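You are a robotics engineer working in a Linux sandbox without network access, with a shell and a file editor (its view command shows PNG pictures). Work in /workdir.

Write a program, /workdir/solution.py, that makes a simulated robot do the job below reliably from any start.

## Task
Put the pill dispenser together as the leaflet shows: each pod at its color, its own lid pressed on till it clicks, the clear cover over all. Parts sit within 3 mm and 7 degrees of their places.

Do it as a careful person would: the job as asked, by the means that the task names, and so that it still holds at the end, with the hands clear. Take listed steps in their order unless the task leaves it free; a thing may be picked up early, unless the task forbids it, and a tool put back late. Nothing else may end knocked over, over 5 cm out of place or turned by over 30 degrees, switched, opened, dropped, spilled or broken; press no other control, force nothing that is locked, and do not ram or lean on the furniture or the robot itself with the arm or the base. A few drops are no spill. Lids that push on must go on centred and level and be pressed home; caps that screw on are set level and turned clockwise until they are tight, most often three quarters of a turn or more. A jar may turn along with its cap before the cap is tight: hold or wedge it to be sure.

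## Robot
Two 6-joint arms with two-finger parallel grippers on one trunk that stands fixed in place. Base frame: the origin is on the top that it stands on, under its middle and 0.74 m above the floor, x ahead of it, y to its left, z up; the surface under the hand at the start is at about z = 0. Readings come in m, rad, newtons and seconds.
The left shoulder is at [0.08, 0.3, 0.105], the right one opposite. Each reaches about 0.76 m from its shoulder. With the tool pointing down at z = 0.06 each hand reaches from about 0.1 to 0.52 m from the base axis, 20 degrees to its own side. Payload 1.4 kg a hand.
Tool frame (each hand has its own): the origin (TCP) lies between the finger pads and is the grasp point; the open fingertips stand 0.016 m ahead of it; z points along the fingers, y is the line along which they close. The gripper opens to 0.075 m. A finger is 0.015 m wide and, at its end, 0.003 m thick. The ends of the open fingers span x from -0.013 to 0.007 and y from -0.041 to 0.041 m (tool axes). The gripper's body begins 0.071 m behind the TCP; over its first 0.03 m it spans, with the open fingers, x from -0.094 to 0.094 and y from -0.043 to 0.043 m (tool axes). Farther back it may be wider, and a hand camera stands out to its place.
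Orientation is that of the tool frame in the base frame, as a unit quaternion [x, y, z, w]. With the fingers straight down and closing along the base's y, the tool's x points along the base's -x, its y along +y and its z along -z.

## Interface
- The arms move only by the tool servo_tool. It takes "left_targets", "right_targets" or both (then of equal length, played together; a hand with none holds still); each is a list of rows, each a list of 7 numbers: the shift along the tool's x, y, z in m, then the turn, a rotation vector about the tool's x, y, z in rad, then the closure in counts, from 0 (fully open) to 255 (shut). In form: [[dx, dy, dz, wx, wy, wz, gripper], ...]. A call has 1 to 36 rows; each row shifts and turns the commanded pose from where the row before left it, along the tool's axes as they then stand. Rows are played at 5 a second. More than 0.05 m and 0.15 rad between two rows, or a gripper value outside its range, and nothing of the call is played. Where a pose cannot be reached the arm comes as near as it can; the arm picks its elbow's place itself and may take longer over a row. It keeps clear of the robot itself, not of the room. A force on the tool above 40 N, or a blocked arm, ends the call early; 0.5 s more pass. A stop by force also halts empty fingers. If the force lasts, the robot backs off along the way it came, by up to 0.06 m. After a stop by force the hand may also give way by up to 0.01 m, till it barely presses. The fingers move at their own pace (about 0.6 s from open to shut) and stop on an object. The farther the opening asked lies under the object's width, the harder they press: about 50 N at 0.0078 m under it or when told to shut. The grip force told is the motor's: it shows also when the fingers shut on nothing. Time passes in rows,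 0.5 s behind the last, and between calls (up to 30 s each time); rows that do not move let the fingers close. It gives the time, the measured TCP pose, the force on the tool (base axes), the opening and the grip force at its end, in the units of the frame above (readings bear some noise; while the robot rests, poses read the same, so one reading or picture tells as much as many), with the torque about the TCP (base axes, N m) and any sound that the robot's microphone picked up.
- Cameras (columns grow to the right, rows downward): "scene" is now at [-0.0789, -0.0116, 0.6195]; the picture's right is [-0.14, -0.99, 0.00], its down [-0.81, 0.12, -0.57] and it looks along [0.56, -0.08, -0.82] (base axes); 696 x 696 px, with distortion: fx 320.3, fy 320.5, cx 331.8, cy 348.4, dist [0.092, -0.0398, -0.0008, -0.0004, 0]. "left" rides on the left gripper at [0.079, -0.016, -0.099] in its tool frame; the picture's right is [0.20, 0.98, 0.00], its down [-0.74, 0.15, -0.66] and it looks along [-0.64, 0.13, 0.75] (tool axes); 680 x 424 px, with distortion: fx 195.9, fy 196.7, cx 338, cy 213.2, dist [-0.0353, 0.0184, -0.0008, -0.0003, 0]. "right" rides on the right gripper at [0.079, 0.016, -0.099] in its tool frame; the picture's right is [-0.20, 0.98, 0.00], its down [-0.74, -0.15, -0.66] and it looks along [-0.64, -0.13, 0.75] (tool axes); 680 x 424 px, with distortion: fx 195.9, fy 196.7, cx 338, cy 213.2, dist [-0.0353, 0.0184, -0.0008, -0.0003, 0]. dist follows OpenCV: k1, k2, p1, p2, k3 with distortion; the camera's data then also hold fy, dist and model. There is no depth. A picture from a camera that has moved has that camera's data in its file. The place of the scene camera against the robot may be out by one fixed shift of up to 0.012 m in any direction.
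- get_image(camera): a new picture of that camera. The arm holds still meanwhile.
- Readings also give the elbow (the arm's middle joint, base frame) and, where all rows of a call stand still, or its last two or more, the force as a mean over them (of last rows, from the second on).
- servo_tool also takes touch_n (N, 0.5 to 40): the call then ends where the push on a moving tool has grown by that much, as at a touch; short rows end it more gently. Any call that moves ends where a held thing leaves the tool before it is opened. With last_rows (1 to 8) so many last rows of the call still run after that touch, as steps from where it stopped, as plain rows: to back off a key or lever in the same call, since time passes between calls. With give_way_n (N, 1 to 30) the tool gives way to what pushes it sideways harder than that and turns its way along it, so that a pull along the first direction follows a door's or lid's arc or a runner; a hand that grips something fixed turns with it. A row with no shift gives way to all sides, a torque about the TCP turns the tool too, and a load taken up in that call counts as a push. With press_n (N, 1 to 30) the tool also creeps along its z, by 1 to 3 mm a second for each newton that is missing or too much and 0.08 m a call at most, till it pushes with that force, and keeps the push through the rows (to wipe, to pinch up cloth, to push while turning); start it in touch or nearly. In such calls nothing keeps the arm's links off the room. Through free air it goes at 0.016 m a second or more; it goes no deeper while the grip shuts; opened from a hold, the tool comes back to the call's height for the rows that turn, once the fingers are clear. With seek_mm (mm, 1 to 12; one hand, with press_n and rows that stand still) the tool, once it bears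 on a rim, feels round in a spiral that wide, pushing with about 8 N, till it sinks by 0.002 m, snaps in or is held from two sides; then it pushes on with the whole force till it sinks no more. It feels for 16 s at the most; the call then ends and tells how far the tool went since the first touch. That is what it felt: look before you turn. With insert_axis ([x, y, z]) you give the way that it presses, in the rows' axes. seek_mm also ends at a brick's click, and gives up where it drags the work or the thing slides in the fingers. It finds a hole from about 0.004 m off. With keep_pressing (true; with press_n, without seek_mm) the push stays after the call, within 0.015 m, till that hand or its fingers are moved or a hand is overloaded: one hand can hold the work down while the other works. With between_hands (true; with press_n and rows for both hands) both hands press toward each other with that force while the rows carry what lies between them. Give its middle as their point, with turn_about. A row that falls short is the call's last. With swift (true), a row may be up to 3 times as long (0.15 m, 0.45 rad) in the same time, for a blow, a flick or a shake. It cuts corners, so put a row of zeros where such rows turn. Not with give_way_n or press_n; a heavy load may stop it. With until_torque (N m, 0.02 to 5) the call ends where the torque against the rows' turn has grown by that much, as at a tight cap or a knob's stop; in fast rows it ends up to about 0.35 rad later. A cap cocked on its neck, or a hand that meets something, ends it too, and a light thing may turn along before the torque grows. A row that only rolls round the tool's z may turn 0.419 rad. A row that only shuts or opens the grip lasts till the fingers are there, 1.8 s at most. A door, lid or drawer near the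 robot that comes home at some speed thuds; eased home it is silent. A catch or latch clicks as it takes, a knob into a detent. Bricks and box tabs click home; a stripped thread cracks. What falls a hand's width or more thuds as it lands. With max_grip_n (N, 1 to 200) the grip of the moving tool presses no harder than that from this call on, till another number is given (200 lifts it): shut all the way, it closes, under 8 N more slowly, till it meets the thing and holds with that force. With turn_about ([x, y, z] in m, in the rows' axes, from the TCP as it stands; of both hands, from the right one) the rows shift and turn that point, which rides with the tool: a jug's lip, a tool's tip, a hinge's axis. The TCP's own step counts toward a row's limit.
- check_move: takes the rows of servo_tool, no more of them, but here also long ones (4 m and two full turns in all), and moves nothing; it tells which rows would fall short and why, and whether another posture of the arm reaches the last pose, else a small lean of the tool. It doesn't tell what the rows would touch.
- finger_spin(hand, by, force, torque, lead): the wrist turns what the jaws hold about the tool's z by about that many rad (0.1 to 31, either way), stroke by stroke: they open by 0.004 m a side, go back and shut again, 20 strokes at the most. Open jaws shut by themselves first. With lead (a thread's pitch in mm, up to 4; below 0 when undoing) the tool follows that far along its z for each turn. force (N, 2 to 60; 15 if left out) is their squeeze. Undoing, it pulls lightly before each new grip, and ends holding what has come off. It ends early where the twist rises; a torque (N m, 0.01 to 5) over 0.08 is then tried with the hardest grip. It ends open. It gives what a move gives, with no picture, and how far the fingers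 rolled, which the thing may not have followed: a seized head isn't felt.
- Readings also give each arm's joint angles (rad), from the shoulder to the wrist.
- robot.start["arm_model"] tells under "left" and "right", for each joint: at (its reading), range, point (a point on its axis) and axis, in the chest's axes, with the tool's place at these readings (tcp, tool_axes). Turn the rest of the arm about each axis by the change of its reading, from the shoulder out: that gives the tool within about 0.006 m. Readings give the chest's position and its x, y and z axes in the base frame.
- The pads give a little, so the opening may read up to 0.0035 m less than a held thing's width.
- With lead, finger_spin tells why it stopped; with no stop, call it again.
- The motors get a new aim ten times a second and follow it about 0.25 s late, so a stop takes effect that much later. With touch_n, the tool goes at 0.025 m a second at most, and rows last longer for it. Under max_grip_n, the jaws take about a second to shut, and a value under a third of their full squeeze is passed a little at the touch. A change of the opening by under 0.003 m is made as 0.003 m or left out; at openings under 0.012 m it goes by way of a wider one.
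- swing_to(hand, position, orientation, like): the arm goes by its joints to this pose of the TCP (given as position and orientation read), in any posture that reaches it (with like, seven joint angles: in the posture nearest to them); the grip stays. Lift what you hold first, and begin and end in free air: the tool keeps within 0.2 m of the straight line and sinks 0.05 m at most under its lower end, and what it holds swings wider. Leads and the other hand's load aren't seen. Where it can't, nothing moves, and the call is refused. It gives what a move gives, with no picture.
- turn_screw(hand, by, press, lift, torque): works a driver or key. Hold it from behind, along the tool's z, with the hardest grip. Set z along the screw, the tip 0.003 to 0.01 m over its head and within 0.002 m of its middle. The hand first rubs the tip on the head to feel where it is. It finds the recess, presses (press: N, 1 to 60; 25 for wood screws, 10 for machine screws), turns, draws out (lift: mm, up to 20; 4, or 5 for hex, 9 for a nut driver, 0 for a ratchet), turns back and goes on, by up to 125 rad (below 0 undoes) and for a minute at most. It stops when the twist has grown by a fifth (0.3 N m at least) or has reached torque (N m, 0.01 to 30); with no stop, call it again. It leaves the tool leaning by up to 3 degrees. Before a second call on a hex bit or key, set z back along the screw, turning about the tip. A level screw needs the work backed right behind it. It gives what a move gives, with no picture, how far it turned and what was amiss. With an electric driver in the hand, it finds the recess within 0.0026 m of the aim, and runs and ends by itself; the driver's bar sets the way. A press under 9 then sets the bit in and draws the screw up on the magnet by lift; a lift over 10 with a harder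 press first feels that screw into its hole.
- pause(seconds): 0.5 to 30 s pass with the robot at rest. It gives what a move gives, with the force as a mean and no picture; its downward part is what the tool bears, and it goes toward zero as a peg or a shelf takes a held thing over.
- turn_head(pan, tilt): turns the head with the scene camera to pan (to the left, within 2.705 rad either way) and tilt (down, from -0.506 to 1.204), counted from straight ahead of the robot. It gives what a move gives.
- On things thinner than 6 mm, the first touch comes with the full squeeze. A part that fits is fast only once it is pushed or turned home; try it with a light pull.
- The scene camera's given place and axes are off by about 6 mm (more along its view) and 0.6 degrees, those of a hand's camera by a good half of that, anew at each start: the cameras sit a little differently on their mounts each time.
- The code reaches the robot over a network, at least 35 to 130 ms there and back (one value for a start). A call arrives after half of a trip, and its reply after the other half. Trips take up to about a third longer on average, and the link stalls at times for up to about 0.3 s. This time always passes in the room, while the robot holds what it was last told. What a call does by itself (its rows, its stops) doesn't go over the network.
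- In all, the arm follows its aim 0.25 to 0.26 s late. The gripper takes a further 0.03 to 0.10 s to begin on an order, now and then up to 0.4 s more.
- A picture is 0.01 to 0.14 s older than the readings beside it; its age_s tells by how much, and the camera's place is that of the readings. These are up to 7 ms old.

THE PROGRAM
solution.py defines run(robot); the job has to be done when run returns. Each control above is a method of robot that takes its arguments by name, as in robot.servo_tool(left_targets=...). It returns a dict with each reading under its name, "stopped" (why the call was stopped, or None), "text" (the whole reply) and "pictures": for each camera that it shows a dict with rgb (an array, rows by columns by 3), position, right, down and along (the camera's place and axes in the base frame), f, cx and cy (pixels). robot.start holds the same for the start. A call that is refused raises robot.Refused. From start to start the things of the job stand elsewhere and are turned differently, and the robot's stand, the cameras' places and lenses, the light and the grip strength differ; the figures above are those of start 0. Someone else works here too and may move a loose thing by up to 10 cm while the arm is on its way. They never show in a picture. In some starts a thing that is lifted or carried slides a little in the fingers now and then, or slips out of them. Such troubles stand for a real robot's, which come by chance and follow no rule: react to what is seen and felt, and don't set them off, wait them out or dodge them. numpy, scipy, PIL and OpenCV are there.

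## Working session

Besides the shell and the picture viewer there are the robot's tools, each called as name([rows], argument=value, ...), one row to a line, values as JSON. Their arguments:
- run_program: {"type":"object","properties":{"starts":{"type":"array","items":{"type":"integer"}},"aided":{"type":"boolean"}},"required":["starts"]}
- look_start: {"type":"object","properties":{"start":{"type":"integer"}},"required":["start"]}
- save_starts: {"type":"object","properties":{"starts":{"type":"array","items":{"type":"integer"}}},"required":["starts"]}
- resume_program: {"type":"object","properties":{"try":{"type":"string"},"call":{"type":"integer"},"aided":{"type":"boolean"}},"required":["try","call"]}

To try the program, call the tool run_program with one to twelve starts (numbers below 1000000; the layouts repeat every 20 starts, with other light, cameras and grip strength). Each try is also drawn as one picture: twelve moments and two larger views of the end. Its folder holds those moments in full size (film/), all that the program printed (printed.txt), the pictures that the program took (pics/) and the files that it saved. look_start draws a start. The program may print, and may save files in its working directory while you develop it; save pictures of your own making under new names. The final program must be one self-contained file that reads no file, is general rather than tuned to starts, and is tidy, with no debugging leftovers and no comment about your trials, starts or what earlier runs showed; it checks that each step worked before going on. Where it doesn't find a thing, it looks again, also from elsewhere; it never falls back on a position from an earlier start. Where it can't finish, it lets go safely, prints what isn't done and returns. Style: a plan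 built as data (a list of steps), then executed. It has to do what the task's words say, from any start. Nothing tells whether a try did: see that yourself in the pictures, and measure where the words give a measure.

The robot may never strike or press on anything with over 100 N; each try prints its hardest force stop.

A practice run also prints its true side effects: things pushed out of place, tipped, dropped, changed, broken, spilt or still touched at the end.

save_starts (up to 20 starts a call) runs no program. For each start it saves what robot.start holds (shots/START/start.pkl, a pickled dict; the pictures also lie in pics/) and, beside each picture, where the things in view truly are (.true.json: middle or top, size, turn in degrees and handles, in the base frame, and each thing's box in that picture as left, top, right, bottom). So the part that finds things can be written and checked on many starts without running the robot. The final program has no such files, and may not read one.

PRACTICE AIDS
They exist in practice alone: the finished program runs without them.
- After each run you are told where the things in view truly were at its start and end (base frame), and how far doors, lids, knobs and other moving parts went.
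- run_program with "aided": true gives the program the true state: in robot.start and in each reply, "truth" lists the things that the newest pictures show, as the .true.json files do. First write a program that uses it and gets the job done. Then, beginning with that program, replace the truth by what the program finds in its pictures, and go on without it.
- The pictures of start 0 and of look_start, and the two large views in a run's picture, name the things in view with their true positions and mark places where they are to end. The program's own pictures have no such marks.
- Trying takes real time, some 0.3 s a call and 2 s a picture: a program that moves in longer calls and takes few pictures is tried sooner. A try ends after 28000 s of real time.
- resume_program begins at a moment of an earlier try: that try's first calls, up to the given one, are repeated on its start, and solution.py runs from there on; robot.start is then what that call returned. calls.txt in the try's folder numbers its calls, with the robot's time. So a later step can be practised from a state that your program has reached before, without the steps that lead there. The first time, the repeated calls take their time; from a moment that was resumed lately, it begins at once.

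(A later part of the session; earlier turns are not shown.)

```bash
cd /workdir; awk 'NR<12 || !/ holder /' runs/006_start11/notes.txt | cut -c1-230
```

```text
#7 holder right 0.841 402 <-2.6 3.7 -9.4 -0.2 -1.4 3.5>
#9 holder right 0.776 399 <0.8 1.6 0.7 -1.5 -1.1 -0.1>
#11 holder right 0.841 280 <-0.6 -0.2 -3.8 -0.3 0.7 -0.3>
#13 holder right 0.897 243 <-1.9 -0.6 -0.2 -0.2 -0.2 0.2>
#13 errors [-8.1 -10.0 -19.4 -13.8 -1.5 40.5 12.3 -8.1 3.0 -0.6 -0.4 0.2] <291.8 -41.1 8.7 -0.0 -0.0 -95.2>
#16 holder left 0.706 350 <-16.4 -9.5 -9.9 -2.1 2.7 -2.4>
#18 holder left 0.767 392 <-2.2 -1.1 -1.0 -2.4 1.1 -0.2>
#20 holder left 0.768 219 <3.5 0.4 -6.4 -0.7 -0.8 0.2>
#22 holder left 0.853 220 <0.8 -2.5 0.6 -0.8 0.2 -0.4>
#22 errors [11.7 -23.8 -21.9 -51.6 17.3 35.6 28.2 -8.7 2.4 -0.8 0.5 0.0] <298.5 -46.4 8.7 -0.0 -0.0 -96.2>
#24 red pod <366.2 200.0 7.9 2.3 -2.3 88.7>
#24 orange pod <218.2 163.6 7.8 -0.5 -0.6 89.8>
#24 yellow pod <455.8 188.8 7.9 0.9 -0.8 87.6>
#24 green pod <329.1 268.2 8.0 -0.7 -0.9 81.5>
#24 teal pod <426.5 132.5 7.9 -0.7 -0.9 58.0>
#24 blue pod <178.0 244.2 7.6 0.6 -1.8 100.4>
#24 purple pod <360.1 135.0 8.3 1.6 -3.6 86.2>
#24 red lid <222.2 -292.6 8.7 -3.2 0.6 80.1>
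#24 orange lid <409.6 -247.1 8.8 -2.2 0.9 88.3>
#24 yellow lid <319.3 -237.0 8.8 -2.1 0.1 77.7>
#24 green lid <369.1 -354.6 8.7 -1.7 1.9 145.5>
#24 teal lid <154.3 -227.1 8.6 -2.2 -4.0 5.7>
#24 blue lid <313.0 -303.5 8.7 -5.3 2.0 86.6>
#24 purple lid <260.0 -363.9 8.7 -4.2 2.0 78.5>
#24 cover None
#26 red pod 0.872 0.968 <364.9 198.3 7.4 1.0 1.3 87.1>
#28 red pod 0.849 0.952 <366.1 198.6 9.2 -0.0 -1.6 87.8>
#31 open 41 <-1.9 -0.8 0.0 -1.2 -0.7 0.6>
#33 held 0.872 68 <-2.4 -0.3 0.0 -0.7 0.6 1.0>
#35 held 0.908 79 <-2.3 -0.2 -0.0 -1.1 0.9 0.4> vs seat <-3.2 -0.4 22.1 0.6 0.3 1.0> ([0.297, 0.063, 0.052], 85.0, 1)
#37 held 0.899 71 <-2.5 -0.2 -0.2 -1.1 1.4 0.1> vs seat <-0.5 0.6 10.7 0.2 0.3 0.3> ([0.298, 0.06, 0.041], 84.0, 1)
#39 held 0.943 82 <-2.5 -0.4 0.0 -1.2 1.2 0.2> vs seat <0.3 -1.3 8.4 -0.3 -0.2 -0.4> ([0.296, 0.06, 0.039], 83.0, 0)
#41 held 0.955 84 <-2.2 -0.3 -0.3 -1.0 1.0 0.5> vs seat <2.6 1.2 11.9 0.2 -0.6 -0.4> ([0.298, 0.057, 0.042], 83.0, 1)
#43 z 6 <0.2 -1.7 8.1 -0.2 -0.0 -0.5> <-0.2 -1.7 7.9 -0.5 0.0 -0.4> held <-2.4 -0.2 -0.1 -0.3 1.0 0.9> F [0.6 -0.6 1.4] dq [2.0 -5.9 -0.7 6.2 -1.7 -2.5] ([0.296, 0.06, 0.038], 83.0, 0)
#45 z 2 <0.2 -0.6 4.2 -0.3 0.1 -0.4> <0.1 -0.4 4.2 -0.5 0.0 -0.4> held <-2.6 -0.2 -0.3 -0.9 1.7 0.6> F [0.1 0.1 1.7] dq [0.2 -1.1 -7.8 10.0 -1.3 -3.0] ([0.297, 0.06, 0.035], 83.0, 1)
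#47 z -3 <-0.0 -0.5 -0.2 -0.1 0.0 -0.6> <0.0 -0.4 0.3 -0.0 0.0 -0.5> held <-2.4 -0.2 -0.3 -0.7 1.3 0.4> F [3.1 -3.0 8.8] dq [0.5 -4.5 -5.3 8.8 -0.1 -5.7] ([0.297, 0.06, 0.031], 83.0, 1)
#49 z -8 <0.1 -0.6 -0.4 0.2 -0.2 -0.5> <0.1 -0.3 0.3 0.3 -0.2 -0.4> held <-2.6 -0.3 -0.3 -0.9 1.7 0.2> F [2.0 -3.2 18.4] dq [1.1 -15.6 -9.4 17.5 0.7 -3.9] ([0.297, 0.06, 0.031], 83.0, 1)
#53 after 0.958 <-0.7 -0.5 0.8 -1.4 0.4 -1.3> ([0.297, 0.06, 0.031], 83.0, 0)
#55 yellow pod 0.686 0.853 <485.4 242.2 7.9 -1.1 -1.2 85.3>
#57 yellow pod 0.888 0.981 <493.8 260.5 9.2 -0.4 -1.3 85.2>
#60 open 41 <-1.0 -0.7 -2.5 -1.0 -0.4 -0.5>
#62 held 0.904 75 <-1.1 -0.7 -1.2 -1.5 0.2 -0.5>
#64 held 0.928 77 <-0.6 -0.4 -2.3 -1.5 0.8 -0.6> vs seat <1.0 -3.2 19.8 -0.2 -0.1 0.9> ([0.287, -0.01, 0.049], 85.0, 1)
#66 held 0.892 74 <-0.8 -0.5 -2.0 -1.6 0.8 -0.7> vs seat <1.3 -1.4 12.5 -0.4 -0.3 -0.3> ([0.289, -0.011, 0.042], 84.0, 2)
#68 held 0.88 73 <-0.9 -0.5 -2.0 -1.6 0.9 -0.5> vs seat <0.1 0.3 11.5 -0.0 0.0 -0.4> ([0.29, -0.01, 0.041], 84.0, 2)
#70 held 0.893 75 <-1.0 -0.7 -1.9 -2.0 1.1 -0.8> vs seat <-0.4 0.8 11.7 0.5 0.2 -0.3> ([0.291, -0.009, 0.041], 84.0, 2)
#72 z 6 <-1.1 0.6 6.8 0.3 0.3 -0.2> <-0.7 0.2 6.6 0.3 0.3 -0.4> held <-1.2 -0.5 -2.3 -1.7 1.7 -0.3> F [0.0 -0.6 2.4] dq [1.7 -6.0 -4.3 10.9 -0.2 -3.8] ([0.29, -0.009, 0.036], 84.0, 2)
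#74 z 2 <-1.2 0.2 2.1 0.3 0.4 -0.3> <-0.9 -0.0 2.4 0.4 0.2 -0.3> held <-1.3 -0.5 -2.5 -1.7 2.3 -0.5> F [-0.9 -0.7 2.0] dq [2.6 -5.1 -2.7 10.2 0.1 -4.9] ([0.29, -0.009, 0.032], 84.0, 2)
#76 z -3 <-0.8 0.2 0.9 0.2 0.1 -0.2> <-0.9 -0.0 1.7 0.2 0.1 -0.3> held <-1.1 -0.4 -2.6 -1.6 1.9 -0.3> F [2.1 -4.5 13.3] dq [1.4 -9.7 -11.4 20.2 -3.7 -4.5] ([0.29, -0.009, 0.031], 84.0, 2)
#78 z -8 <-0.9 -0.6 0.8 0.3 -0.1 -0.3> <-0.8 0.0 1.6 0.1 -0.3 -0.3> held <-1.2 -0.5 -2.4 -1.5 1.9 -0.7> F [0.9 -3.4 21.6] dq [2.7 -19.5 -15.3 30.3 -3.8 -4.4] ([0.29, -0.009, 0.031], 84.0, 2)
#82 after 1 <-0.6 0.4 -0.5 -0.9 0.7 -0.2> ([0.29, -0.009, 0.031], 84.0, 0)
#85 yellow lid 0.512 0.8 <315.1 -238.4 8.5 -0.5 -1.8 77.7>
#87 yellow lid 0.909 0.989 <313.8 -238.0 8.1 -1.3 3.5 77.3>
#90 open 41 <2.1 -1.0 -0.8 0.9 2.8 -0.6>
#92 held 1 71 <2.8 -0.2 -2.0 0.5 2.6 -0.6>
#94 held 0.676 48 <2.7 -0.0 -2.5 0.5 1.7 -0.3> vs seat <-2.2 -3.5 19.3 0.4 -0.0 -0.8> ([0.287, -0.006, 0.062], 84.0, 2)
#96 held 0.681 49 <2.8 -0.2 -2.7 -0.2 1.2 0.5> vs seat <-0.4 -0.1 9.2 0.3 -0.2 0.4> ([0.291, -0.008, 0.052], 85.0, 3)
#98 held 0.676 48 <2.6 -0.1 -2.9 0.2 1.3 0.2> vs seat <0.0 0.3 8.8 0.2 -0.1 0.3> ([0.291, -0.009, 0.051], 85.0, 3)
#100 held 0.611 44 <1.5 -0.5 -4.2 0.2 2.5 -0.1> vs seat <1.5 1.5 7.2 -0.2 -0.1 0.0> ([0.292, -0.01, 0.05], 84.0, 3)
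#102 z 4 <0.1 -0.8 4.2 -0.4 0.0 0.1> <0.7 0.7 4.0 -0.4 0.1 -0.0> held <2.9 -0.2 -2.6 -0.0 1.0 0.2> F [2.0 3.4 1.5] dq [-1.6 -3.1 2.3 6.1 -2.8 -1.9] ([0.291, -0.009, 0.046], 85.0, 3)
#104 z 0 <-0.2 0.2 2.3 0.1 -0.1 0.4> <0.7 0.4 2.8 -0.0 -0.1 0.3> held <2.6 -0.3 -3.0 -0.2 1.1 0.5> F [2.4 3.5 6.5] dq [0.9 -3.3 -5.2 11.8 5.6 -3.3] ([0.291, -0.009, 0.045], 85.0, 3)
#106 z -3 <1.1 0.1 1.7 0.3 -0.2 0.3> <1.0 0.2 2.0 0.5 -0.3 0.4> held <2.6 -0.2 -3.0 0.0 1.4 0.3> F [2.9 4.4 9.9] dq [0.9 -8.9 -5.1 17.4 8.9 -1.9] ([0.291, -0.01, 0.044], 85.0, 3)
#107 REPLY None {'heard': 'snap'}
#108 z -8 <0.4 0.5 0.6 0.7 0.0 0.5> <0.3 0.2 1.5 0.7 0.2 0.4> held <2.8 -0.2 -2.9 -0.1 0.9 0.2> F [3.4 4.5 18.2] dq [2.8 -16.6 -9.3 21.2 13.0 -2.3] ([0.291, -0.009, 0.044], 85.0, 2)
#110 z -14 <2.0 -0.6 -0.5 0.6 0.1 0.4> <0.4 0.1 1.3 0.8 0.5 0.4> held <2.7 -0.2 -2.9 0.0 1.2 0.2> F [0.3 1.0 25.2] dq [1.8 -27.5 -11.3 34.1 10.3 -1.6] ([0.29, -0.009, 0.044], 85.0, 2)
#112 z -20 <2.0 0.3 -3.5 0.6 0.2 0.3> <0.8 -0.0 1.2 1.1 0.8 0.4> held <2.4 -0.1 -3.2 0.3 1.7 -0.2> F [1.5 3.4 30.3] dq [-0.1 -29.8 -20.0 43.1 10.4 -2.4] ([0.29, -0.01, 0.044], 85.0, 1)
#116 after 0.863 <-4.1 -0.0 -4.8 1.0 10.1 0.5> ([0.29, -0.01, 0.044], 85.0, 0)
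#116 real 215 cpu 6.27 pics 53
```

```bash
cd /workdir && ls -la . src runs && cat mk.sh devtail.py && cat src/a_base.py src/b_shapes.py
```

```text
.:
total 91124
drwxr-xr-x  9 agent agent     4096 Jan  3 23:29 .
drwxr-xr-x 22 root  root      4096 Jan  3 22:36 ..
drwxr-xr-x  2 agent agent     4096 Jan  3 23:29 __pycache__
-rw-r--r--  1 agent agent      913 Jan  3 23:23 dev.py
-rw-r--r--  1 agent agent     1882 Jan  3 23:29 devtail.py
-rw-r--r--  1 agent agent     2975 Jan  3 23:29 exp1.py
-rw-r--r--  1 agent agent 93139384 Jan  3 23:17 g1.pkl
-rw-r--r--  1 agent agent     2183 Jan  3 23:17 g1.py
-rw-r--r--  1 agent agent     1119 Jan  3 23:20 g2.py
-rw-r--r--  1 agent agent     1359 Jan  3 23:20 g3.py
-rw-r--r--  1 agent agent     3657 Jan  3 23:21 g4.py
-rw-r--r--  1 agent agent     2328 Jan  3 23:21 g5.py
-rw-r--r--  1 agent agent     1814 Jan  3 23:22 g6.py
-rw-r--r--  1 agent agent     5738 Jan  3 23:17 geo.py
-rw-r--r--  1 agent agent     1414 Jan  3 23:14 kin.py
-rwxr-xr-x  1 agent agent      123 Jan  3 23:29 mk.sh
-rw-r--r--  1 agent agent      209 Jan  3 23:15 mont.py
drwxr-xr-x  2 agent agent     4096 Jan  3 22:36 pics
drwxr-xr-x  7 agent agent     4096 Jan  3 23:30 runs
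drwxr-xr-x 22 agent agent     4096 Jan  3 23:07 shots
-rw-r--r--  1 agent agent    48717 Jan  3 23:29 solution.py
drwxr-xr-x  2 agent agent     4096 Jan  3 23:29 src
drwxr-xr-x  3 agent agent     4096 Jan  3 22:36 start0
-rw-r--r--  1 agent agent      726 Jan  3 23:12 survey.py
-rw-r--r--  1 agent agent     1377 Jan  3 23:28 t1.py
-rw-r--r--  1 agent agent     1437 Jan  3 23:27 t2.py
-rw-r--r--  1 agent agent      812 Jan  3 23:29 t3.py
drwxr-xr-x  2 agent agent     4096 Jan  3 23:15 v
-rw-r--r--  1 agent agent     1656 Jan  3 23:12 xlib.py

runs:
total 28
drwxr-xr-x 7 agent agent 4096 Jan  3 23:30 .
drwxr-xr-x 9 agent agent 4096 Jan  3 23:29 ..
drwxr-xr-x 3 agent agent 4096 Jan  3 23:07 002_start1
drwxr-xr-x 4 agent agent 4096 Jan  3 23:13 003_start0
drwxr-xr-x 4 agent agent 4096 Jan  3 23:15 004_start0
drwxr-xr-x 4 agent agent 4096 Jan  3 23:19 005_start0
drwxr-xr-x 4 agent agent 4096 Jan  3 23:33 006_start11

src:
total 60
drwxr-xr-x 2 agent agent  4096 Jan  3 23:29 .
drwxr-xr-x 9 agent agent  4096 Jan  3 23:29 ..
-rw-r--r-- 1 agent agent  3070 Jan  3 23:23 a_base.py
-rw-r--r-- 1 agent agent  6044 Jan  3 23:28 b_shapes.py
-rw-r--r-- 1 agent agent 15185 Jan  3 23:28 c_vision.py
-rw-r--r-- 1 agent agent 12792 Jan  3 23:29 d_arm.py
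-rw-r--r-- 1 agent agent  6769 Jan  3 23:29 e_job.py
#!/bin/bash
cd /workdir; cat src/[a-y]_*.py ${1:-src/z_run.py} devtail.py > solution.py; python3 -m py_compile solution.py


# ---- development logging
import pickle as _pk, time as _time, traceback as _tb
_LOG=[]; _FITS=[]; _N=[0]
def note(*a):
    def f(x):
        if isinstance(x,np.ndarray) and x.shape==(4,4): return '<'+' '.join('%.1f'%v for v in untwist(x)/spread(1,1,1,1,1,1))+'>'
        if isinstance(x,np.ndarray): return '['+' '.join('%.1f'%v for v in x.ravel())+']'
        if isinstance(x,(float,np.floating)): return '%.3g'%x
        return str(x)
    print('#%d'%_N[0],*map(f,a),file=_OUT); _OUT.flush()
class _Spy:
    def __init__(s,r): s.r=r; s.start=r.start; s.Refused=r.Refused
    def __getattr__(s,n):
        def call(**k):
            _N[0]+=1; o=getattr(s.r,n)(**k); _LOG.append((n,k,o))
            if n=='servo_tool' and (o['stopped'] or any('sound' in x or 'heard' in x for x in o)): note('REPLY',o['stopped'],{x:v for x,v in o.items() if 'sound' in x or 'heard' in x})
            return o
        return call
_fit=fit
def fit(view,shape,expected,sigma,color=None,others=(),reach=6,start=None):
    m=_fit(view,shape,expected,sigma,color,others,reach,start); nm={POD:'POD',LID:'LID',HOLDER:'HOLDER',COVER:'COVER'}
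    if shape in nm: _FITS.append(dict(n=view.n,cam=view.camera.copy(),wb=view.wb,clear=np.packbits(view.clear>0),shape=nm[shape],expected=expected,sigma=sigma,color=color,others=[(nm[a],b) for a,b in others if a in nm],reach=reach,start=start,pose=m.pose,share=m.share))
    return m
_vi=View.__init__
def _vinit(s,p,c,wb=1.0): _vi(s,p,c,wb); s.n=_N[0]; s.wb=wb
View.__init__=_vinit
_run=run
def run(robot):
    global _OUT
    _OUT=open('notes.txt','w'); t=_time.time()
    try: _run(_Spy(robot))
    except Exception: print(_tb.format_exc()[-700:]); note(_tb.format_exc())
    finally:
        note('real',_time.time()-t,'cpu',_time.process_time(),'pics',sum(n=='get_image' for n,_,_ in _LOG))
        _pk.dump((robot.start,_LOG,_FITS),open('log.pkl','wb'))
"""Assemble the pill dispenser: pods into the holder, lids onto the pods, the cover over all.

The arms' readings are too coarse for these fits, so every grasp and every fit is aimed with the
hand camera, by matching models of the parts to the edges in its picture. Poses are 4 x 4 matrices
in the base frame. A thing's own frame lies in the middle of its underside, with x along the row
of pockets (when assembled) and z up.
"""
from dataclasses import dataclass
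from itertools import product

import cv2
import numpy as np
from numpy.linalg import inv, norm
from scipy.optimize import linear_sum_assignment
from scipy.spatial.transform import Rotation

MM = 1e-3
DEG = np.pi / 180
RANDOM = np.random.default_rng(0)


class Trouble(Exception):
    """A step did not go as planned."""


# ---------------------------------------------------------------- poses

def pose(shift=(0, 0, 0), turn=(0, 0, 0)):
    """The pose (or stack of poses) with this shift and rotation vector."""
    shift, turn = np.broadcast_arrays(np.array(shift, float), np.array(turn, float))
    result = np.tile(np.eye(4), shift.shape[:-1] + (1, 1))
    result[..., :3, :3] = Rotation.from_rotvec(turn.copy()).as_matrix()
    result[..., :3, 3] = shift
    return result


def twist(vector):
    """The pose (or stack of poses) for six numbers: shift, then rotation vector."""
    return pose(vector[..., :3], vector[..., 3:6])


def untwist(matrix):
    return np.r_[matrix[:3, 3], Rotation.from_matrix(matrix[:3, :3]).as_rotvec()]


def carry(matrix, points):
    """Points carried by a pose, or by each of a stack of poses."""
    shift = matrix[:3, 3] if matrix.ndim == 2 else matrix[:, None, :3, 3]
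    return np.asarray(points) @ np.swapaxes(matrix[..., :3, :3], -1, -2) + shift


def yaw_of(matrix):
    return np.arctan2(matrix[1, 0], matrix[0, 0])


def upright(place, yaw):
    return pose(place, (0, 0, yaw))


def raised(matrix, height):
    return pose((0, 0, height)) @ matrix


def tilt_of(matrix):
    return np.arccos(np.clip(matrix[2, 2], -1, 1))


def apart(first, second):
    return norm(first[:3, 3] - second[:3, 3])


def wrap(angle, period=2 * np.pi):
    return (angle + period / 2) % period - period / 2


def unit(vectors):
    return vectors / (norm(vectors, axis=-1, keepdims=True) + 1e-12)


def spread(*values):
    """Six uncertainties of a pose, from three in mm and three in degrees."""
    return np.array(values, float) * [MM, MM, MM, DEG, DEG, DEG]


def scatter(poses, sigma):
    """Each of the poses, disturbed at random in its own frame."""
    return poses @ twist(RANDOM.normal(size=(len(poses), 6)) * sigma)


def search(score, poses, sigma, rounds=7):
    """The best pose and its score, found by sampling ever closer round the best ones so far."""
    for step in range(rounds):
        scores = np.concatenate([score(poses[i:i + 2000]) for i in range(0, len(poses), 2000)])
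        best = poses[np.argsort(-scores)[:12]]
        poses = np.concatenate([best, scatter(np.repeat(best, 60, 0), sigma * 0.65 ** step)])
    return best[0], scores.max()


# ---------------------------------------------------------------- the things' shapes

HUES = {"red": 0, "orange": 23, "yellow": 48, "green": 105, "teal": 178, "blue": 226,
        "purple": 282}
COLORS = list(HUES)

# What an edge looks like from inside to outside: the outline of a colored, a light or a dark
# thing, a lit top turning into a shaded side, or the border of a label.
COLORED, LIGHT, DARK, CREASE, LABEL = range(5)

POCKET_PITCH, POCKET_Y, POCKET_FLOOR, POCKET_RIM = 35 * MM, 5.5 * MM, 12 * MM, 20 * MM
MAT_THICKNESS = 6 * MM


def box(half_x, half_y, bottom, top, x=0.0, y=0.0):
    """The lowest and highest corner of a box given in mm."""
    return np.array([[x - half_x, y - half_y, bottom], [x + half_x, y + half_y, top]]) * MM


def corners(block):
    return np.array(list(product(*block.T)))


def outline_edges(block, kind, radius, foot_radius):
    """A box's rounded edges, each as (start, end, normals of its two faces, radius, kind)."""
    edges, axes = [], np.eye(3)
    for (along, first, second), i, j in product([(0, 2, 1), (1, 2, 0), (2, 1, 0)], (0, 1), (0, 1)):
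        rounding = (foot_radius if (first, i) == (2, 0) else radius) * MM
        normals = axes[first] * (2 * i - 1), axes[second] * (2 * j - 1)
        ends = block.copy()
        ends[:, first], ends[:, second] = block[i, first], block[j, second]
        edges.append((*(ends - rounding * sum(normals)), *normals, rounding, kind))
    return edges


def top_edges(block, kind, hollow=False):
    """The four edges round the top of a box, or round the mouth of a hollow."""
    return [(start, end, top, -side if hollow else side, 0.0, kind)
            for start, end, top, side, _, _ in outline_edges(block, kind, 0, 0) if top[2] > 0]


class Shape:
    """A thing's solid boxes and points sampled along its edges."""

    def __init__(self, boxes, edges, step):
        self.boxes = np.array(boxes)
        self.corners = np.concatenate([corners(block) for block in boxes])
        self.bounds = np.array([self.corners.min(0), self.corners.max(0)])
        self.middle = self.bounds.mean(0)
        samples = []
        for start, end, *rest in edges:
            length = norm(end - start)
            margin = min(2.5 * MM / length, 0.4)
            for share in np.linspace(margin, 1 - margin, max(2, int(length / step) - 1)):
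                samples.append((start + share * (end - start), unit(end - start), *rest))
        self.point, self.along, self.face, self.side, self.radius, self.kind = map(
            np.array, zip(*samples))

    def edges_from(self, eye):
        """The edge points that show from `eye`, their directions, outward vectors and kinds."""
        sight = unit(eye - self.point)
        face, side = (self.face * sight).sum(1), (self.side * sight).sum(1)
        across = unit(np.cross(self.along, sight))
        across *= np.sign((across * (self.face + self.side)).sum(1))[:, None]
        point = self.point + across * self.radius[:, None]
        outline = self.kind < CREASE
        beside = point + across * 0.7 * MM
        free = ~self.hides(eye, beside + (beside - eye))
        inner = (face > 0.15) & ((side > 0.15) | (side < -0.02) | (self.kind == LABEL))
        inner &= ~self.hides(eye, point + sight * 2 * MM) & ~free
        keep = np.where(outline, (face * side < 0) & free, inner)
        outward = np.where(outline[:, None], across, self.side)
        return point[keep], self.along[keep], outward[keep], self.kind[keep]

    def hides(self, eye, points, margin=0.0):
        """Whether the shape lies between `eye` and each point (all in its own frame)."""
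        rays = (points - eye + 1e-12)[:, None]
        first = (self.boxes[:, 0] - margin - eye) / rays
        second = (self.boxes[:, 1] + margin - eye) / rays
        enter, leave = np.minimum(first, second).max(2), np.maximum(first, second).min(2)
        return ((enter < leave) & (enter < 1) & (leave > 0)).any(1)


def pod_shape():
    body, neck, mouth = box(15, 21, 0, 22), box(12.8, 18.8, 22, 28), box(10.3, 16.3, 22, 28)
    return Shape([body, neck],
                 outline_edges(body, COLORED, 1.0, 0.5) + outline_edges(neck, COLORED, 0.6, 0)
                 + top_edges(mouth, CREASE, hollow=True) + top_edges(neck, CREASE), 2.5 * MM)


def lid_shape():
    body = box(15, 21, 0, 11)
    return Shape([body], outline_edges(body, COLORED, 1.5, 0.5)
                 + top_edges(box(14.7, 20.7, 0, 10.4), CREASE), 2 * MM)


def holder_shape():
    plate, frame = box(132, 38.5, 0, 12), box(124.3, 24.6, 12, 20, y=5.5)
    edges = outline_edges(plate, LIGHT, 2.2, 2.2) + top_edges(frame, CREASE)
    for x in np.arange(-3, 4) * 35:
        edges += top_edges(box(15.7, 21.7, 12, 20, x, 5.5), CREASE, hollow=True)
        edges += top_edges(box(15.1, 5.5, 12, 12.3, x, -30.6), LABEL)
    return Shape([plate, frame], edges, 4 * MM)


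POD, LID, HOLDER = pod_shape(), lid_shape(), holder_shape()
COVER = Shape([box(127, 28, 0, 40)], outline_edges(box(127, 28, 0, 40), LIGHT, 1.5, 0), 5 * MM)


class Fingers:
    """The two fingers' outlines as the hand's own camera sees them, in the tool frame."""

    OUTLINES = np.array([
        [(-54.0, -2.6, -37.5), (-9.3, 0.1, 13.5), (4.4, -0.6, 18.6), (6.0, -3.0, 16.6),
         (5.9, -7.8, -10.4), (5.9, -25.0, -51.8)],
        [(-48.3, 1.8, -32.7), (-7.1, -0.4, 15.3), (4.7, 0.1, 17.6), (8.0, 1.2, 14.1),
         (8.1, 5.9, -12.6), (8.8, 19.5, -47.1)]]) * MM

    def __init__(self, sign, opening):
        shifts = np.array([[(0, -opening / 2, 0)], [(0, opening / 2, 0)]])
        self.outlines = (self.OUTLINES + shifts) * (1, sign, 1)

    def edges_from(self, _eye):
        samples = []
        for line in self.outlines:
            for start, end, count in zip(line, line[1:], (14, 4, 2, 8, 12)):
                for share in np.linspace(0.15, 0.85, count):
                    point = start + share * (end - start)
                    samples.append((point, unit(end - start), unit(point - line.mean(0)), DARK))
        return tuple(map(np.array, zip(*samples)))
```

```bash
cd /workdir && cat src/c_vision.py
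```

```text
# ---------------------------------------------------------------- pictures

def camera_pose(picture):
    """The camera's pose as the robot reports it."""
    axes = np.array([picture["right"], picture["down"], picture["along"]]).T
    return pose(picture["position"], Rotation.from_matrix(axes).as_rotvec())


def sample(image, pixels, method=cv2.INTER_LINEAR):
    """The image's values at a 2-D array of pixel positions."""
    return cv2.remap(image, pixels.astype(np.float32), None, method,
                     borderMode=cv2.BORDER_REPLICATE)


class View:
    """A picture, the best estimate of its camera's pose, and which pixels show the room."""

    def __init__(self, picture, camera, white_balance=1.0):
        self.camera = camera
        self.focal = np.array([picture["f"], picture.get("fy", picture["f"])])
        self.centre = np.array([picture["cx"], picture["cy"]])
        self.distortion = np.array(picture.get("dist", np.zeros(5)), float)
        self.rgb = cv2.GaussianBlur(np.asarray(picture["rgb"], np.float32), (0, 0), 0.6)
        self.clipped = self.rgb[..., 0] > 248
        self.rgb *= np.float32(white_balance)
        self.purities = {}
        self.gray = self.rgb.mean(2)
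        self.hue, self.saturation, self.value = cv2.split(
            cv2.cvtColor(self.rgb, cv2.COLOR_RGB2HSV))
        self.saturation *= self.value / (self.value + 8)
        self.clear = np.zeros_like(self.gray)
        self.clear[3:-3, 3:-3] = 1

    def project(self, points):
        local = carry(inv(self.camera), points)
        depth = np.maximum(local[..., 2], 1e-3)
        x, y = local[..., 0] / depth, local[..., 1] / depth
        k1, k2, p1, p2, k3 = self.distortion
        r2 = np.minimum(x * x + y * y, 1.3 * ((self.centre / self.focal) ** 2).sum())
        gain = 1 + r2 * (k1 + r2 * (k2 + r2 * k3)) + np.clip(2 * (p1 * y + p2 * x), -0.1, 0.1)
        return np.stack([x * gain + p2 * r2, y * gain + p1 * r2], -1) * self.focal + self.centre

    def on_level(self, pixel, height):
        """The point at this height that the pixel shows, or None."""
        flat = cv2.undistortPoints(((pixel - self.centre) / self.focal).reshape(1, 1, 2),
                                   np.eye(3), self.distortion).ravel()
        ray, eye = self.camera[:3, :3] @ np.r_[flat, 1], self.camera[:3, 3]
        return eye + ray * (height - eye[2]) / ray[2] if ray[2] < -0.1 else None

    def mask_gripper(self, fingers, tool):
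        """Mark the fingers, and the gripper's body behind them, as not showing the room."""
        hand = np.zeros(self.gray.shape, np.uint8)
        lines = self.project(carry(tool, fingers.outlines))
        roots = lines[:, (0, -1)].reshape(-1, 2)
        body = np.concatenate([roots + step for step in ((0, 0), (-40, 20), (40, 20), (0, 400))])
        for points in (*lines, body):
            cv2.fillConvexPoly(hand, cv2.convexHull(np.round(points).astype(np.int32)), 1)
        self.clear[cv2.dilate(hand, np.ones((5, 5), np.uint8)) > 0] = 0

    def purity(self, color):
        """For each pixel, how strongly it has this color (0 to 1)."""
        if color not in self.purities:
            warm = HUES[color] < 60
            off = wrap(self.hue - HUES[color], 360)
            # Overexposure clips the red channel first, which pushes warm hues toward yellow.
            off -= np.clip(off, 0, warm * (4 if color == "red" else 16) * self.clipped)
            self.purities[color] = self.saturation * np.exp(-(off / (13 if warm else 30)) ** 4)
        return self.purities[color]


@dataclass
class Match:
    """A fitted pose, its covariance (own frame), and the share and number of edge points found."""
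    pose: np.ndarray
    covariance: np.ndarray
    share: float
    count: int


def visible_edges(view, shape, place, others):
    """The shape's edge points in view: points, pixels, outward normals in the picture, kinds."""
    eye = view.camera[:3, 3]
    point, along, outward, kind = shape.edges_from(carry(inv(place), eye))
    world = carry(place, point)
    pixel = view.project(world)
    normal = unit(view.project(carry(place, point + along * 1e-4)) - pixel)[:, ::-1] * (-1, 1)
    outside = view.project(carry(place, point + outward * 1e-4)) - pixel
    normal *= np.sign((outside * normal).sum(1))[:, None]
    keep = sample(view.clear, pixel[None])[0] > 0.99 if len(point) else np.zeros(0, bool)
    for other, other_place in others:
        back = inv(other_place)
        keep &= ~other.hides(carry(back, eye), carry(back, world), 0.7 * MM)
    return point[keep], pixel[keep], normal[keep], kind[keep]


def edge_strength(view, pixel, normal, kind, reach, purity):
    """How much the picture looks like each edge at offsets of up to `reach` along its normal."""
    offsets = np.arange(-reach - 2, reach + 2.1, 0.5)
    line = pixel[:, None] + normal[:, None] * offsets[:, None]
    rgb = sample(view.rgb, line, cv2.INTER_CUBIC)
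    fall = rgb[:, 3:-5] - rgb[:, 5:-3]
    strength = fall.mean(2)
    strength[kind == DARK] *= -1
    strength[kind == LABEL] = -fall.min(2)[kind == LABEL]
    if purity is not None:
        pure = sample(purity, line)
        gate = np.clip((pure[:, :-8] - pure[:, 8:] - 0.05) / 0.1, 0, 1)
        chroma = norm(fall - fall.mean(2, keepdims=True), axis=2)
        strength[kind == COLORED] = (1.5 * chroma * gate)[kind == COLORED]
        strength *= pure[:, :-8] > 0.12
    return offsets[4:-4], np.maximum(strength, 0)


def fit(view, shape, expected, sigma, color=None, others=(), reach=6, start=None):
    """Match a shape's edges to the picture, within about `sigma` of the expected pose."""
    place = expected if start is None else start
    purity = view.purity(color) if color else None
    prior = np.diag(1 / np.r_[sigma, 0.25] ** 2)  # the last unknown: how much outlines swell, px
    for span in (reach, max(reach // 2, 3), 3, 2, 2):
        point, pixel, normal, kind = visible_edges(view, shape, place, others)
        if len(point) < 12:
            return Match(expected, np.diag(sigma ** 2), 0.0, 0)
        moved = view.project(carry(place @ twist(np.eye(6) * 1e-5), point)) - pixel
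        slope = np.c_[(moved * normal).sum(2).T / 1e-5, kind < CREASE]
        offsets, strength = edge_strength(view, pixel, normal, kind, span, purity)
        drift = np.r_[untwist(inv(expected) @ place), 0]
        if span > 3:
            place = place @ twist(coarse_step(slope, offsets, strength, prior, drift))
            continue
        offset, found = edge_peaks(offsets, strength)
        step = np.zeros(7)
        for _ in range(6):
            miss = offset - slope @ step
            weighted = slope.T * (2 * found / (1 + (miss / (0.3 * span)) ** 2))
            covariance = inv(weighted @ slope + prior)
            step = covariance @ (weighted @ offset - prior @ drift)
        place = place @ twist(step)
    good = (found > 0.3) & (abs(miss) < 0.9)
    return Match(place, covariance[:6, :6], good.mean(), int(good.sum()))


def coarse_step(slope, offsets, strength, prior, drift):
    """The change of pose that lays the most edge points on edges, found by sampling."""
    span, rows = offsets[-1], np.arange(len(slope))
    root = np.linalg.cholesky(inv(slope.T @ slope / len(slope) * (4 / span) ** 2 + prior))
    votes = (strength / (strength + 10)).astype(np.float32)
    best = np.zeros((1, 7))
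    for scale in (1, 0.6, 0.35, 0.2, 0.1):
        soft = cv2.GaussianBlur(votes, (0, 1), 0.5 + 0.3 * span * scale)
        soft[:, (0, -1)] = 0
        steps = best[RANDOM.integers(len(best), size=800)]
        steps = np.concatenate([best, steps + scale * RANDOM.normal(size=(800, 7)) @ root.T])
        index = np.clip(np.round((steps @ slope.T + span) * 2), 0, len(offsets) - 1).astype(int)
        cost = ((steps + drift) @ prior * (steps + drift)).sum(1)
        best = steps[np.argsort(0.3 * cost - soft[rows, index].sum(1))[:10]]
    return best[0]


def edge_peaks(offsets, strength):
    """Where each edge point's strongest edge lies, and how far it can be trusted (0 to 1)."""
    rows, peak = np.arange(len(strength)), strength.argmax(1)
    inner = np.clip(peak, 1, len(offsets) - 2)
    before, top, after = (strength[rows, inner + k] for k in (-1, 0, 1))
    between = np.clip(0.5 * (before - after) / np.minimum(before - 2 * top + after, -1e-6), -1, 1)
    return offsets[inner] + 0.5 * between, (peak == inner) * np.clip((top - 1.5) / 6, 0, 1)


# ---------------------------------------------------------------- finding things

def border(half_x, half_y, z, count):
    """Points along the sides of a rectangle in mm, `count` on each long side."""
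    long_sides = [(x, y, z) for x in np.linspace(-120, 120, count) for y in (-half_y, half_y)]
    ends = [(x, y, z) for x in (-half_x, half_x) for y in np.linspace(-22, 22, count // 2)]
    return np.array(long_sides + ends) * MM


LABEL_POINTS = np.array([(35 * k + x, y, 12.3) for k in range(-3, 4)
                         for x in (-12.5, 0, 12.5) for y in (-34, -27)]) * MM


def holder_score(view):
    """A function that rates poses of the holder: a light plate with a row of colored labels."""
    light = np.log(cv2.GaussianBlur(view.value, (0, 0), 1.5) + 10)
    chroma = cv2.GaussianBlur(view.saturation * view.value, (0, 0), 1.0)
    inside, outside = border(127, 33, 12, 12), border(144, 52, 6, 12)

    def score(poses):
        def contrast(image, first, second, scale):
            first, second = view.project(carry(poses, first)), view.project(carry(poses, second))
            seen = sample(view.clear, first) * sample(view.clear, second)
            votes = np.tanh((sample(image, first) - sample(image, second)) / scale) * seen
            return votes.sum(1) / np.maximum(seen.sum(1), 0.7 * seen.shape[1])

        return (contrast(light, inside, outside, 0.4)
                + contrast(chroma, LABEL_POINTS, LABEL_POINTS + (0, 10 * MM, 4 * MM), 50))

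    return score


def label_order(view, holder):
    """The colors of the holder's labels, from its -x end on."""
    pixels = view.project(carry(holder, LABEL_POINTS)).reshape(7, -1, 2)
    votes = np.array([sample(view.purity(color), pixels).mean(1) for color in COLORS])
    return [COLORS[k] for k in linear_sum_assignment(-votes.T)[1]]


def white_balance(view, holder):
    """The channel gains that turn the mat round the holder its own cool gray."""
    pixels = view.project(carry(holder, border(150, 60, 0, 40)))[None]
    mat = np.median(sample(view.rgb, pixels)[sample(view.clear, pixels) > 0.99], axis=0)
    return np.clip(np.array([0.96, 1.0, 1.01]) * mat[1] / mat, 0.75, 1.35)


def hull_of(pixels):
    return cv2.convexHull(np.asarray(pixels, np.float32))[:, 0]


def centroid(hull):
    moments = cv2.moments(hull)
    return np.array([moments["m10"], moments["m01"]]) / max(moments["m00"], 1e-9)


def color_patches(view, color):
    """Convex outlines of the picture's patches of this color."""
    purity, patches = view.purity(color) * view.clear, []
    for level in (0.24, 0.36, 0.5):
        mask = cv2.morphologyEx((purity > level).astype(np.uint8), cv2.MORPH_CLOSE, np.ones((3, 3)))
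        for contour in cv2.findContours(mask, cv2.RETR_EXTERNAL, cv2.CHAIN_APPROX_SIMPLE)[0]:
            if cv2.contourArea(contour) < 50:
                continue
            hull = hull_of(contour)
            if all(overlap(hull, other) < 0.85 for other in patches):
                patches.append(hull)
    return patches


def overlap(first, second):
    """Intersection over union of two convex outlines."""
    both = np.concatenate([first, second])
    low, scale = both.min(0), 63 / max(np.ptp(both, axis=0).max(), 1)
    masks = np.zeros((2, 64, 64), np.uint8)
    for mask, hull in zip(masks, (first, second)):
        cv2.fillConvexPoly(mask, np.round((hull - low) * scale).astype(np.int32), 1)
    return masks.all(0).sum() / masks.any(0).sum()


def poses_for_patch(view, patch, shape, ground, lying=np.eye(4)):
    """Poses of the shape on the ground that would show as this patch, the likeliest first."""
    centred = lying @ pose(-shape.middle)
    height = ground - carry(centred, shape.corners)[:, 2].min()
    middle = centroid(patch)
    place = view.on_level(middle, height)
    if place is None:
        return []
    rated = []
    for yaw in np.arange(0, 2 * np.pi if abs(lying[2, 2]) < 0.5 else np.pi, 15 * DEG):
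        hull = hull_of(view.project(carry(upright(place, yaw) @ centred, shape.corners)))
        if not 0.4 < cv2.contourArea(patch) / cv2.contourArea(hull) < 1.7:
            continue
        shift = middle - centroid(hull)
        better = view.on_level(middle + shift, height)
        if better is not None:
            rated.append((overlap(patch, hull + shift), upright(better, yaw) @ centred))
    return [guess for value, guess in sorted(rated, key=lambda r: -r[0]) if value > 0.5]


def color_agreement(view, shape, place, color, others=()):
    """How well the shape at this pose is filled with its color and not surrounded by it (to 1)."""
    hull = hull_of(view.project(carry(place, shape.corners)))
    mask = np.zeros(view.gray.shape, np.uint8)
    cv2.fillConvexPoly(mask, np.round(np.clip(hull, -5e3, 5e3)).astype(np.int32), 1)
    clear = (view.clear > 0).astype(np.uint8)
    for other, other_place in others:
        outline = hull_of(view.project(carry(other_place, other.corners)))
        cv2.fillConvexPoly(clear, np.round(np.clip(outline, -5e3, 5e3)).astype(np.int32), 0)
    ring = cv2.dilate(mask, np.ones((11, 11))) - cv2.dilate(mask, np.ones((5, 5)))
    purity = view.purity(color)
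    inside, around = purity[(mask & clear) > 0], purity[(ring & clear) > 0]
    if len(inside) < 30 or not len(around):
        return 0.0
    level = max(0.2, 0.6 * np.median(inside))
    return (inside > level).mean() - (around > level).mean()


def top_agreement(view, shape, place):
    """How well the top looks plain (a lid) or hollow (a pod), whichever the shape is (to 1)."""
    spots = np.array(list(product(np.linspace(-12, 12, 9), (-18, -15, -12, -9, 9, 12, 15, 18),
                                  [shape.bounds[1, 2] / MM]))) * MM
    dark, light = np.percentile(sample(view.value, view.project(carry(place, spots))[None]), (15, 85))
    plain = np.clip((dark / (light + 1) - 0.68) / 0.17, 0, 1)
    return 0.4 + 0.6 * (plain if shape is LID else 1 - plain)


def rating(view, shape, match, color, others=()):
    """How sure it is that the match shows this very part (to 1)."""
    value = match.share * color_agreement(view, shape, match.pose, color, others)
    return value * (top_agreement(view, shape, match.pose) if tilt_of(match.pose) < 0.6 else 0.8)


def find_parts(view, shape, color, ground, wanted, sigma, lying=np.eye(4)):
    """Rated matches of a pod or lid to the picture's patches whose place passes `wanted`."""
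    found = []
    for patch in color_patches(view, color):
        guesses = [g for g in poses_for_patch(view, patch, shape, ground, lying) if wanted(g)]
        for guess in guesses[:4:3]:
            match = fit(view, shape, guess, sigma, color, reach=4)
            found.append((rating(view, shape, match, color), match))
    return sorted(found, key=lambda rated: -rated[0])
```

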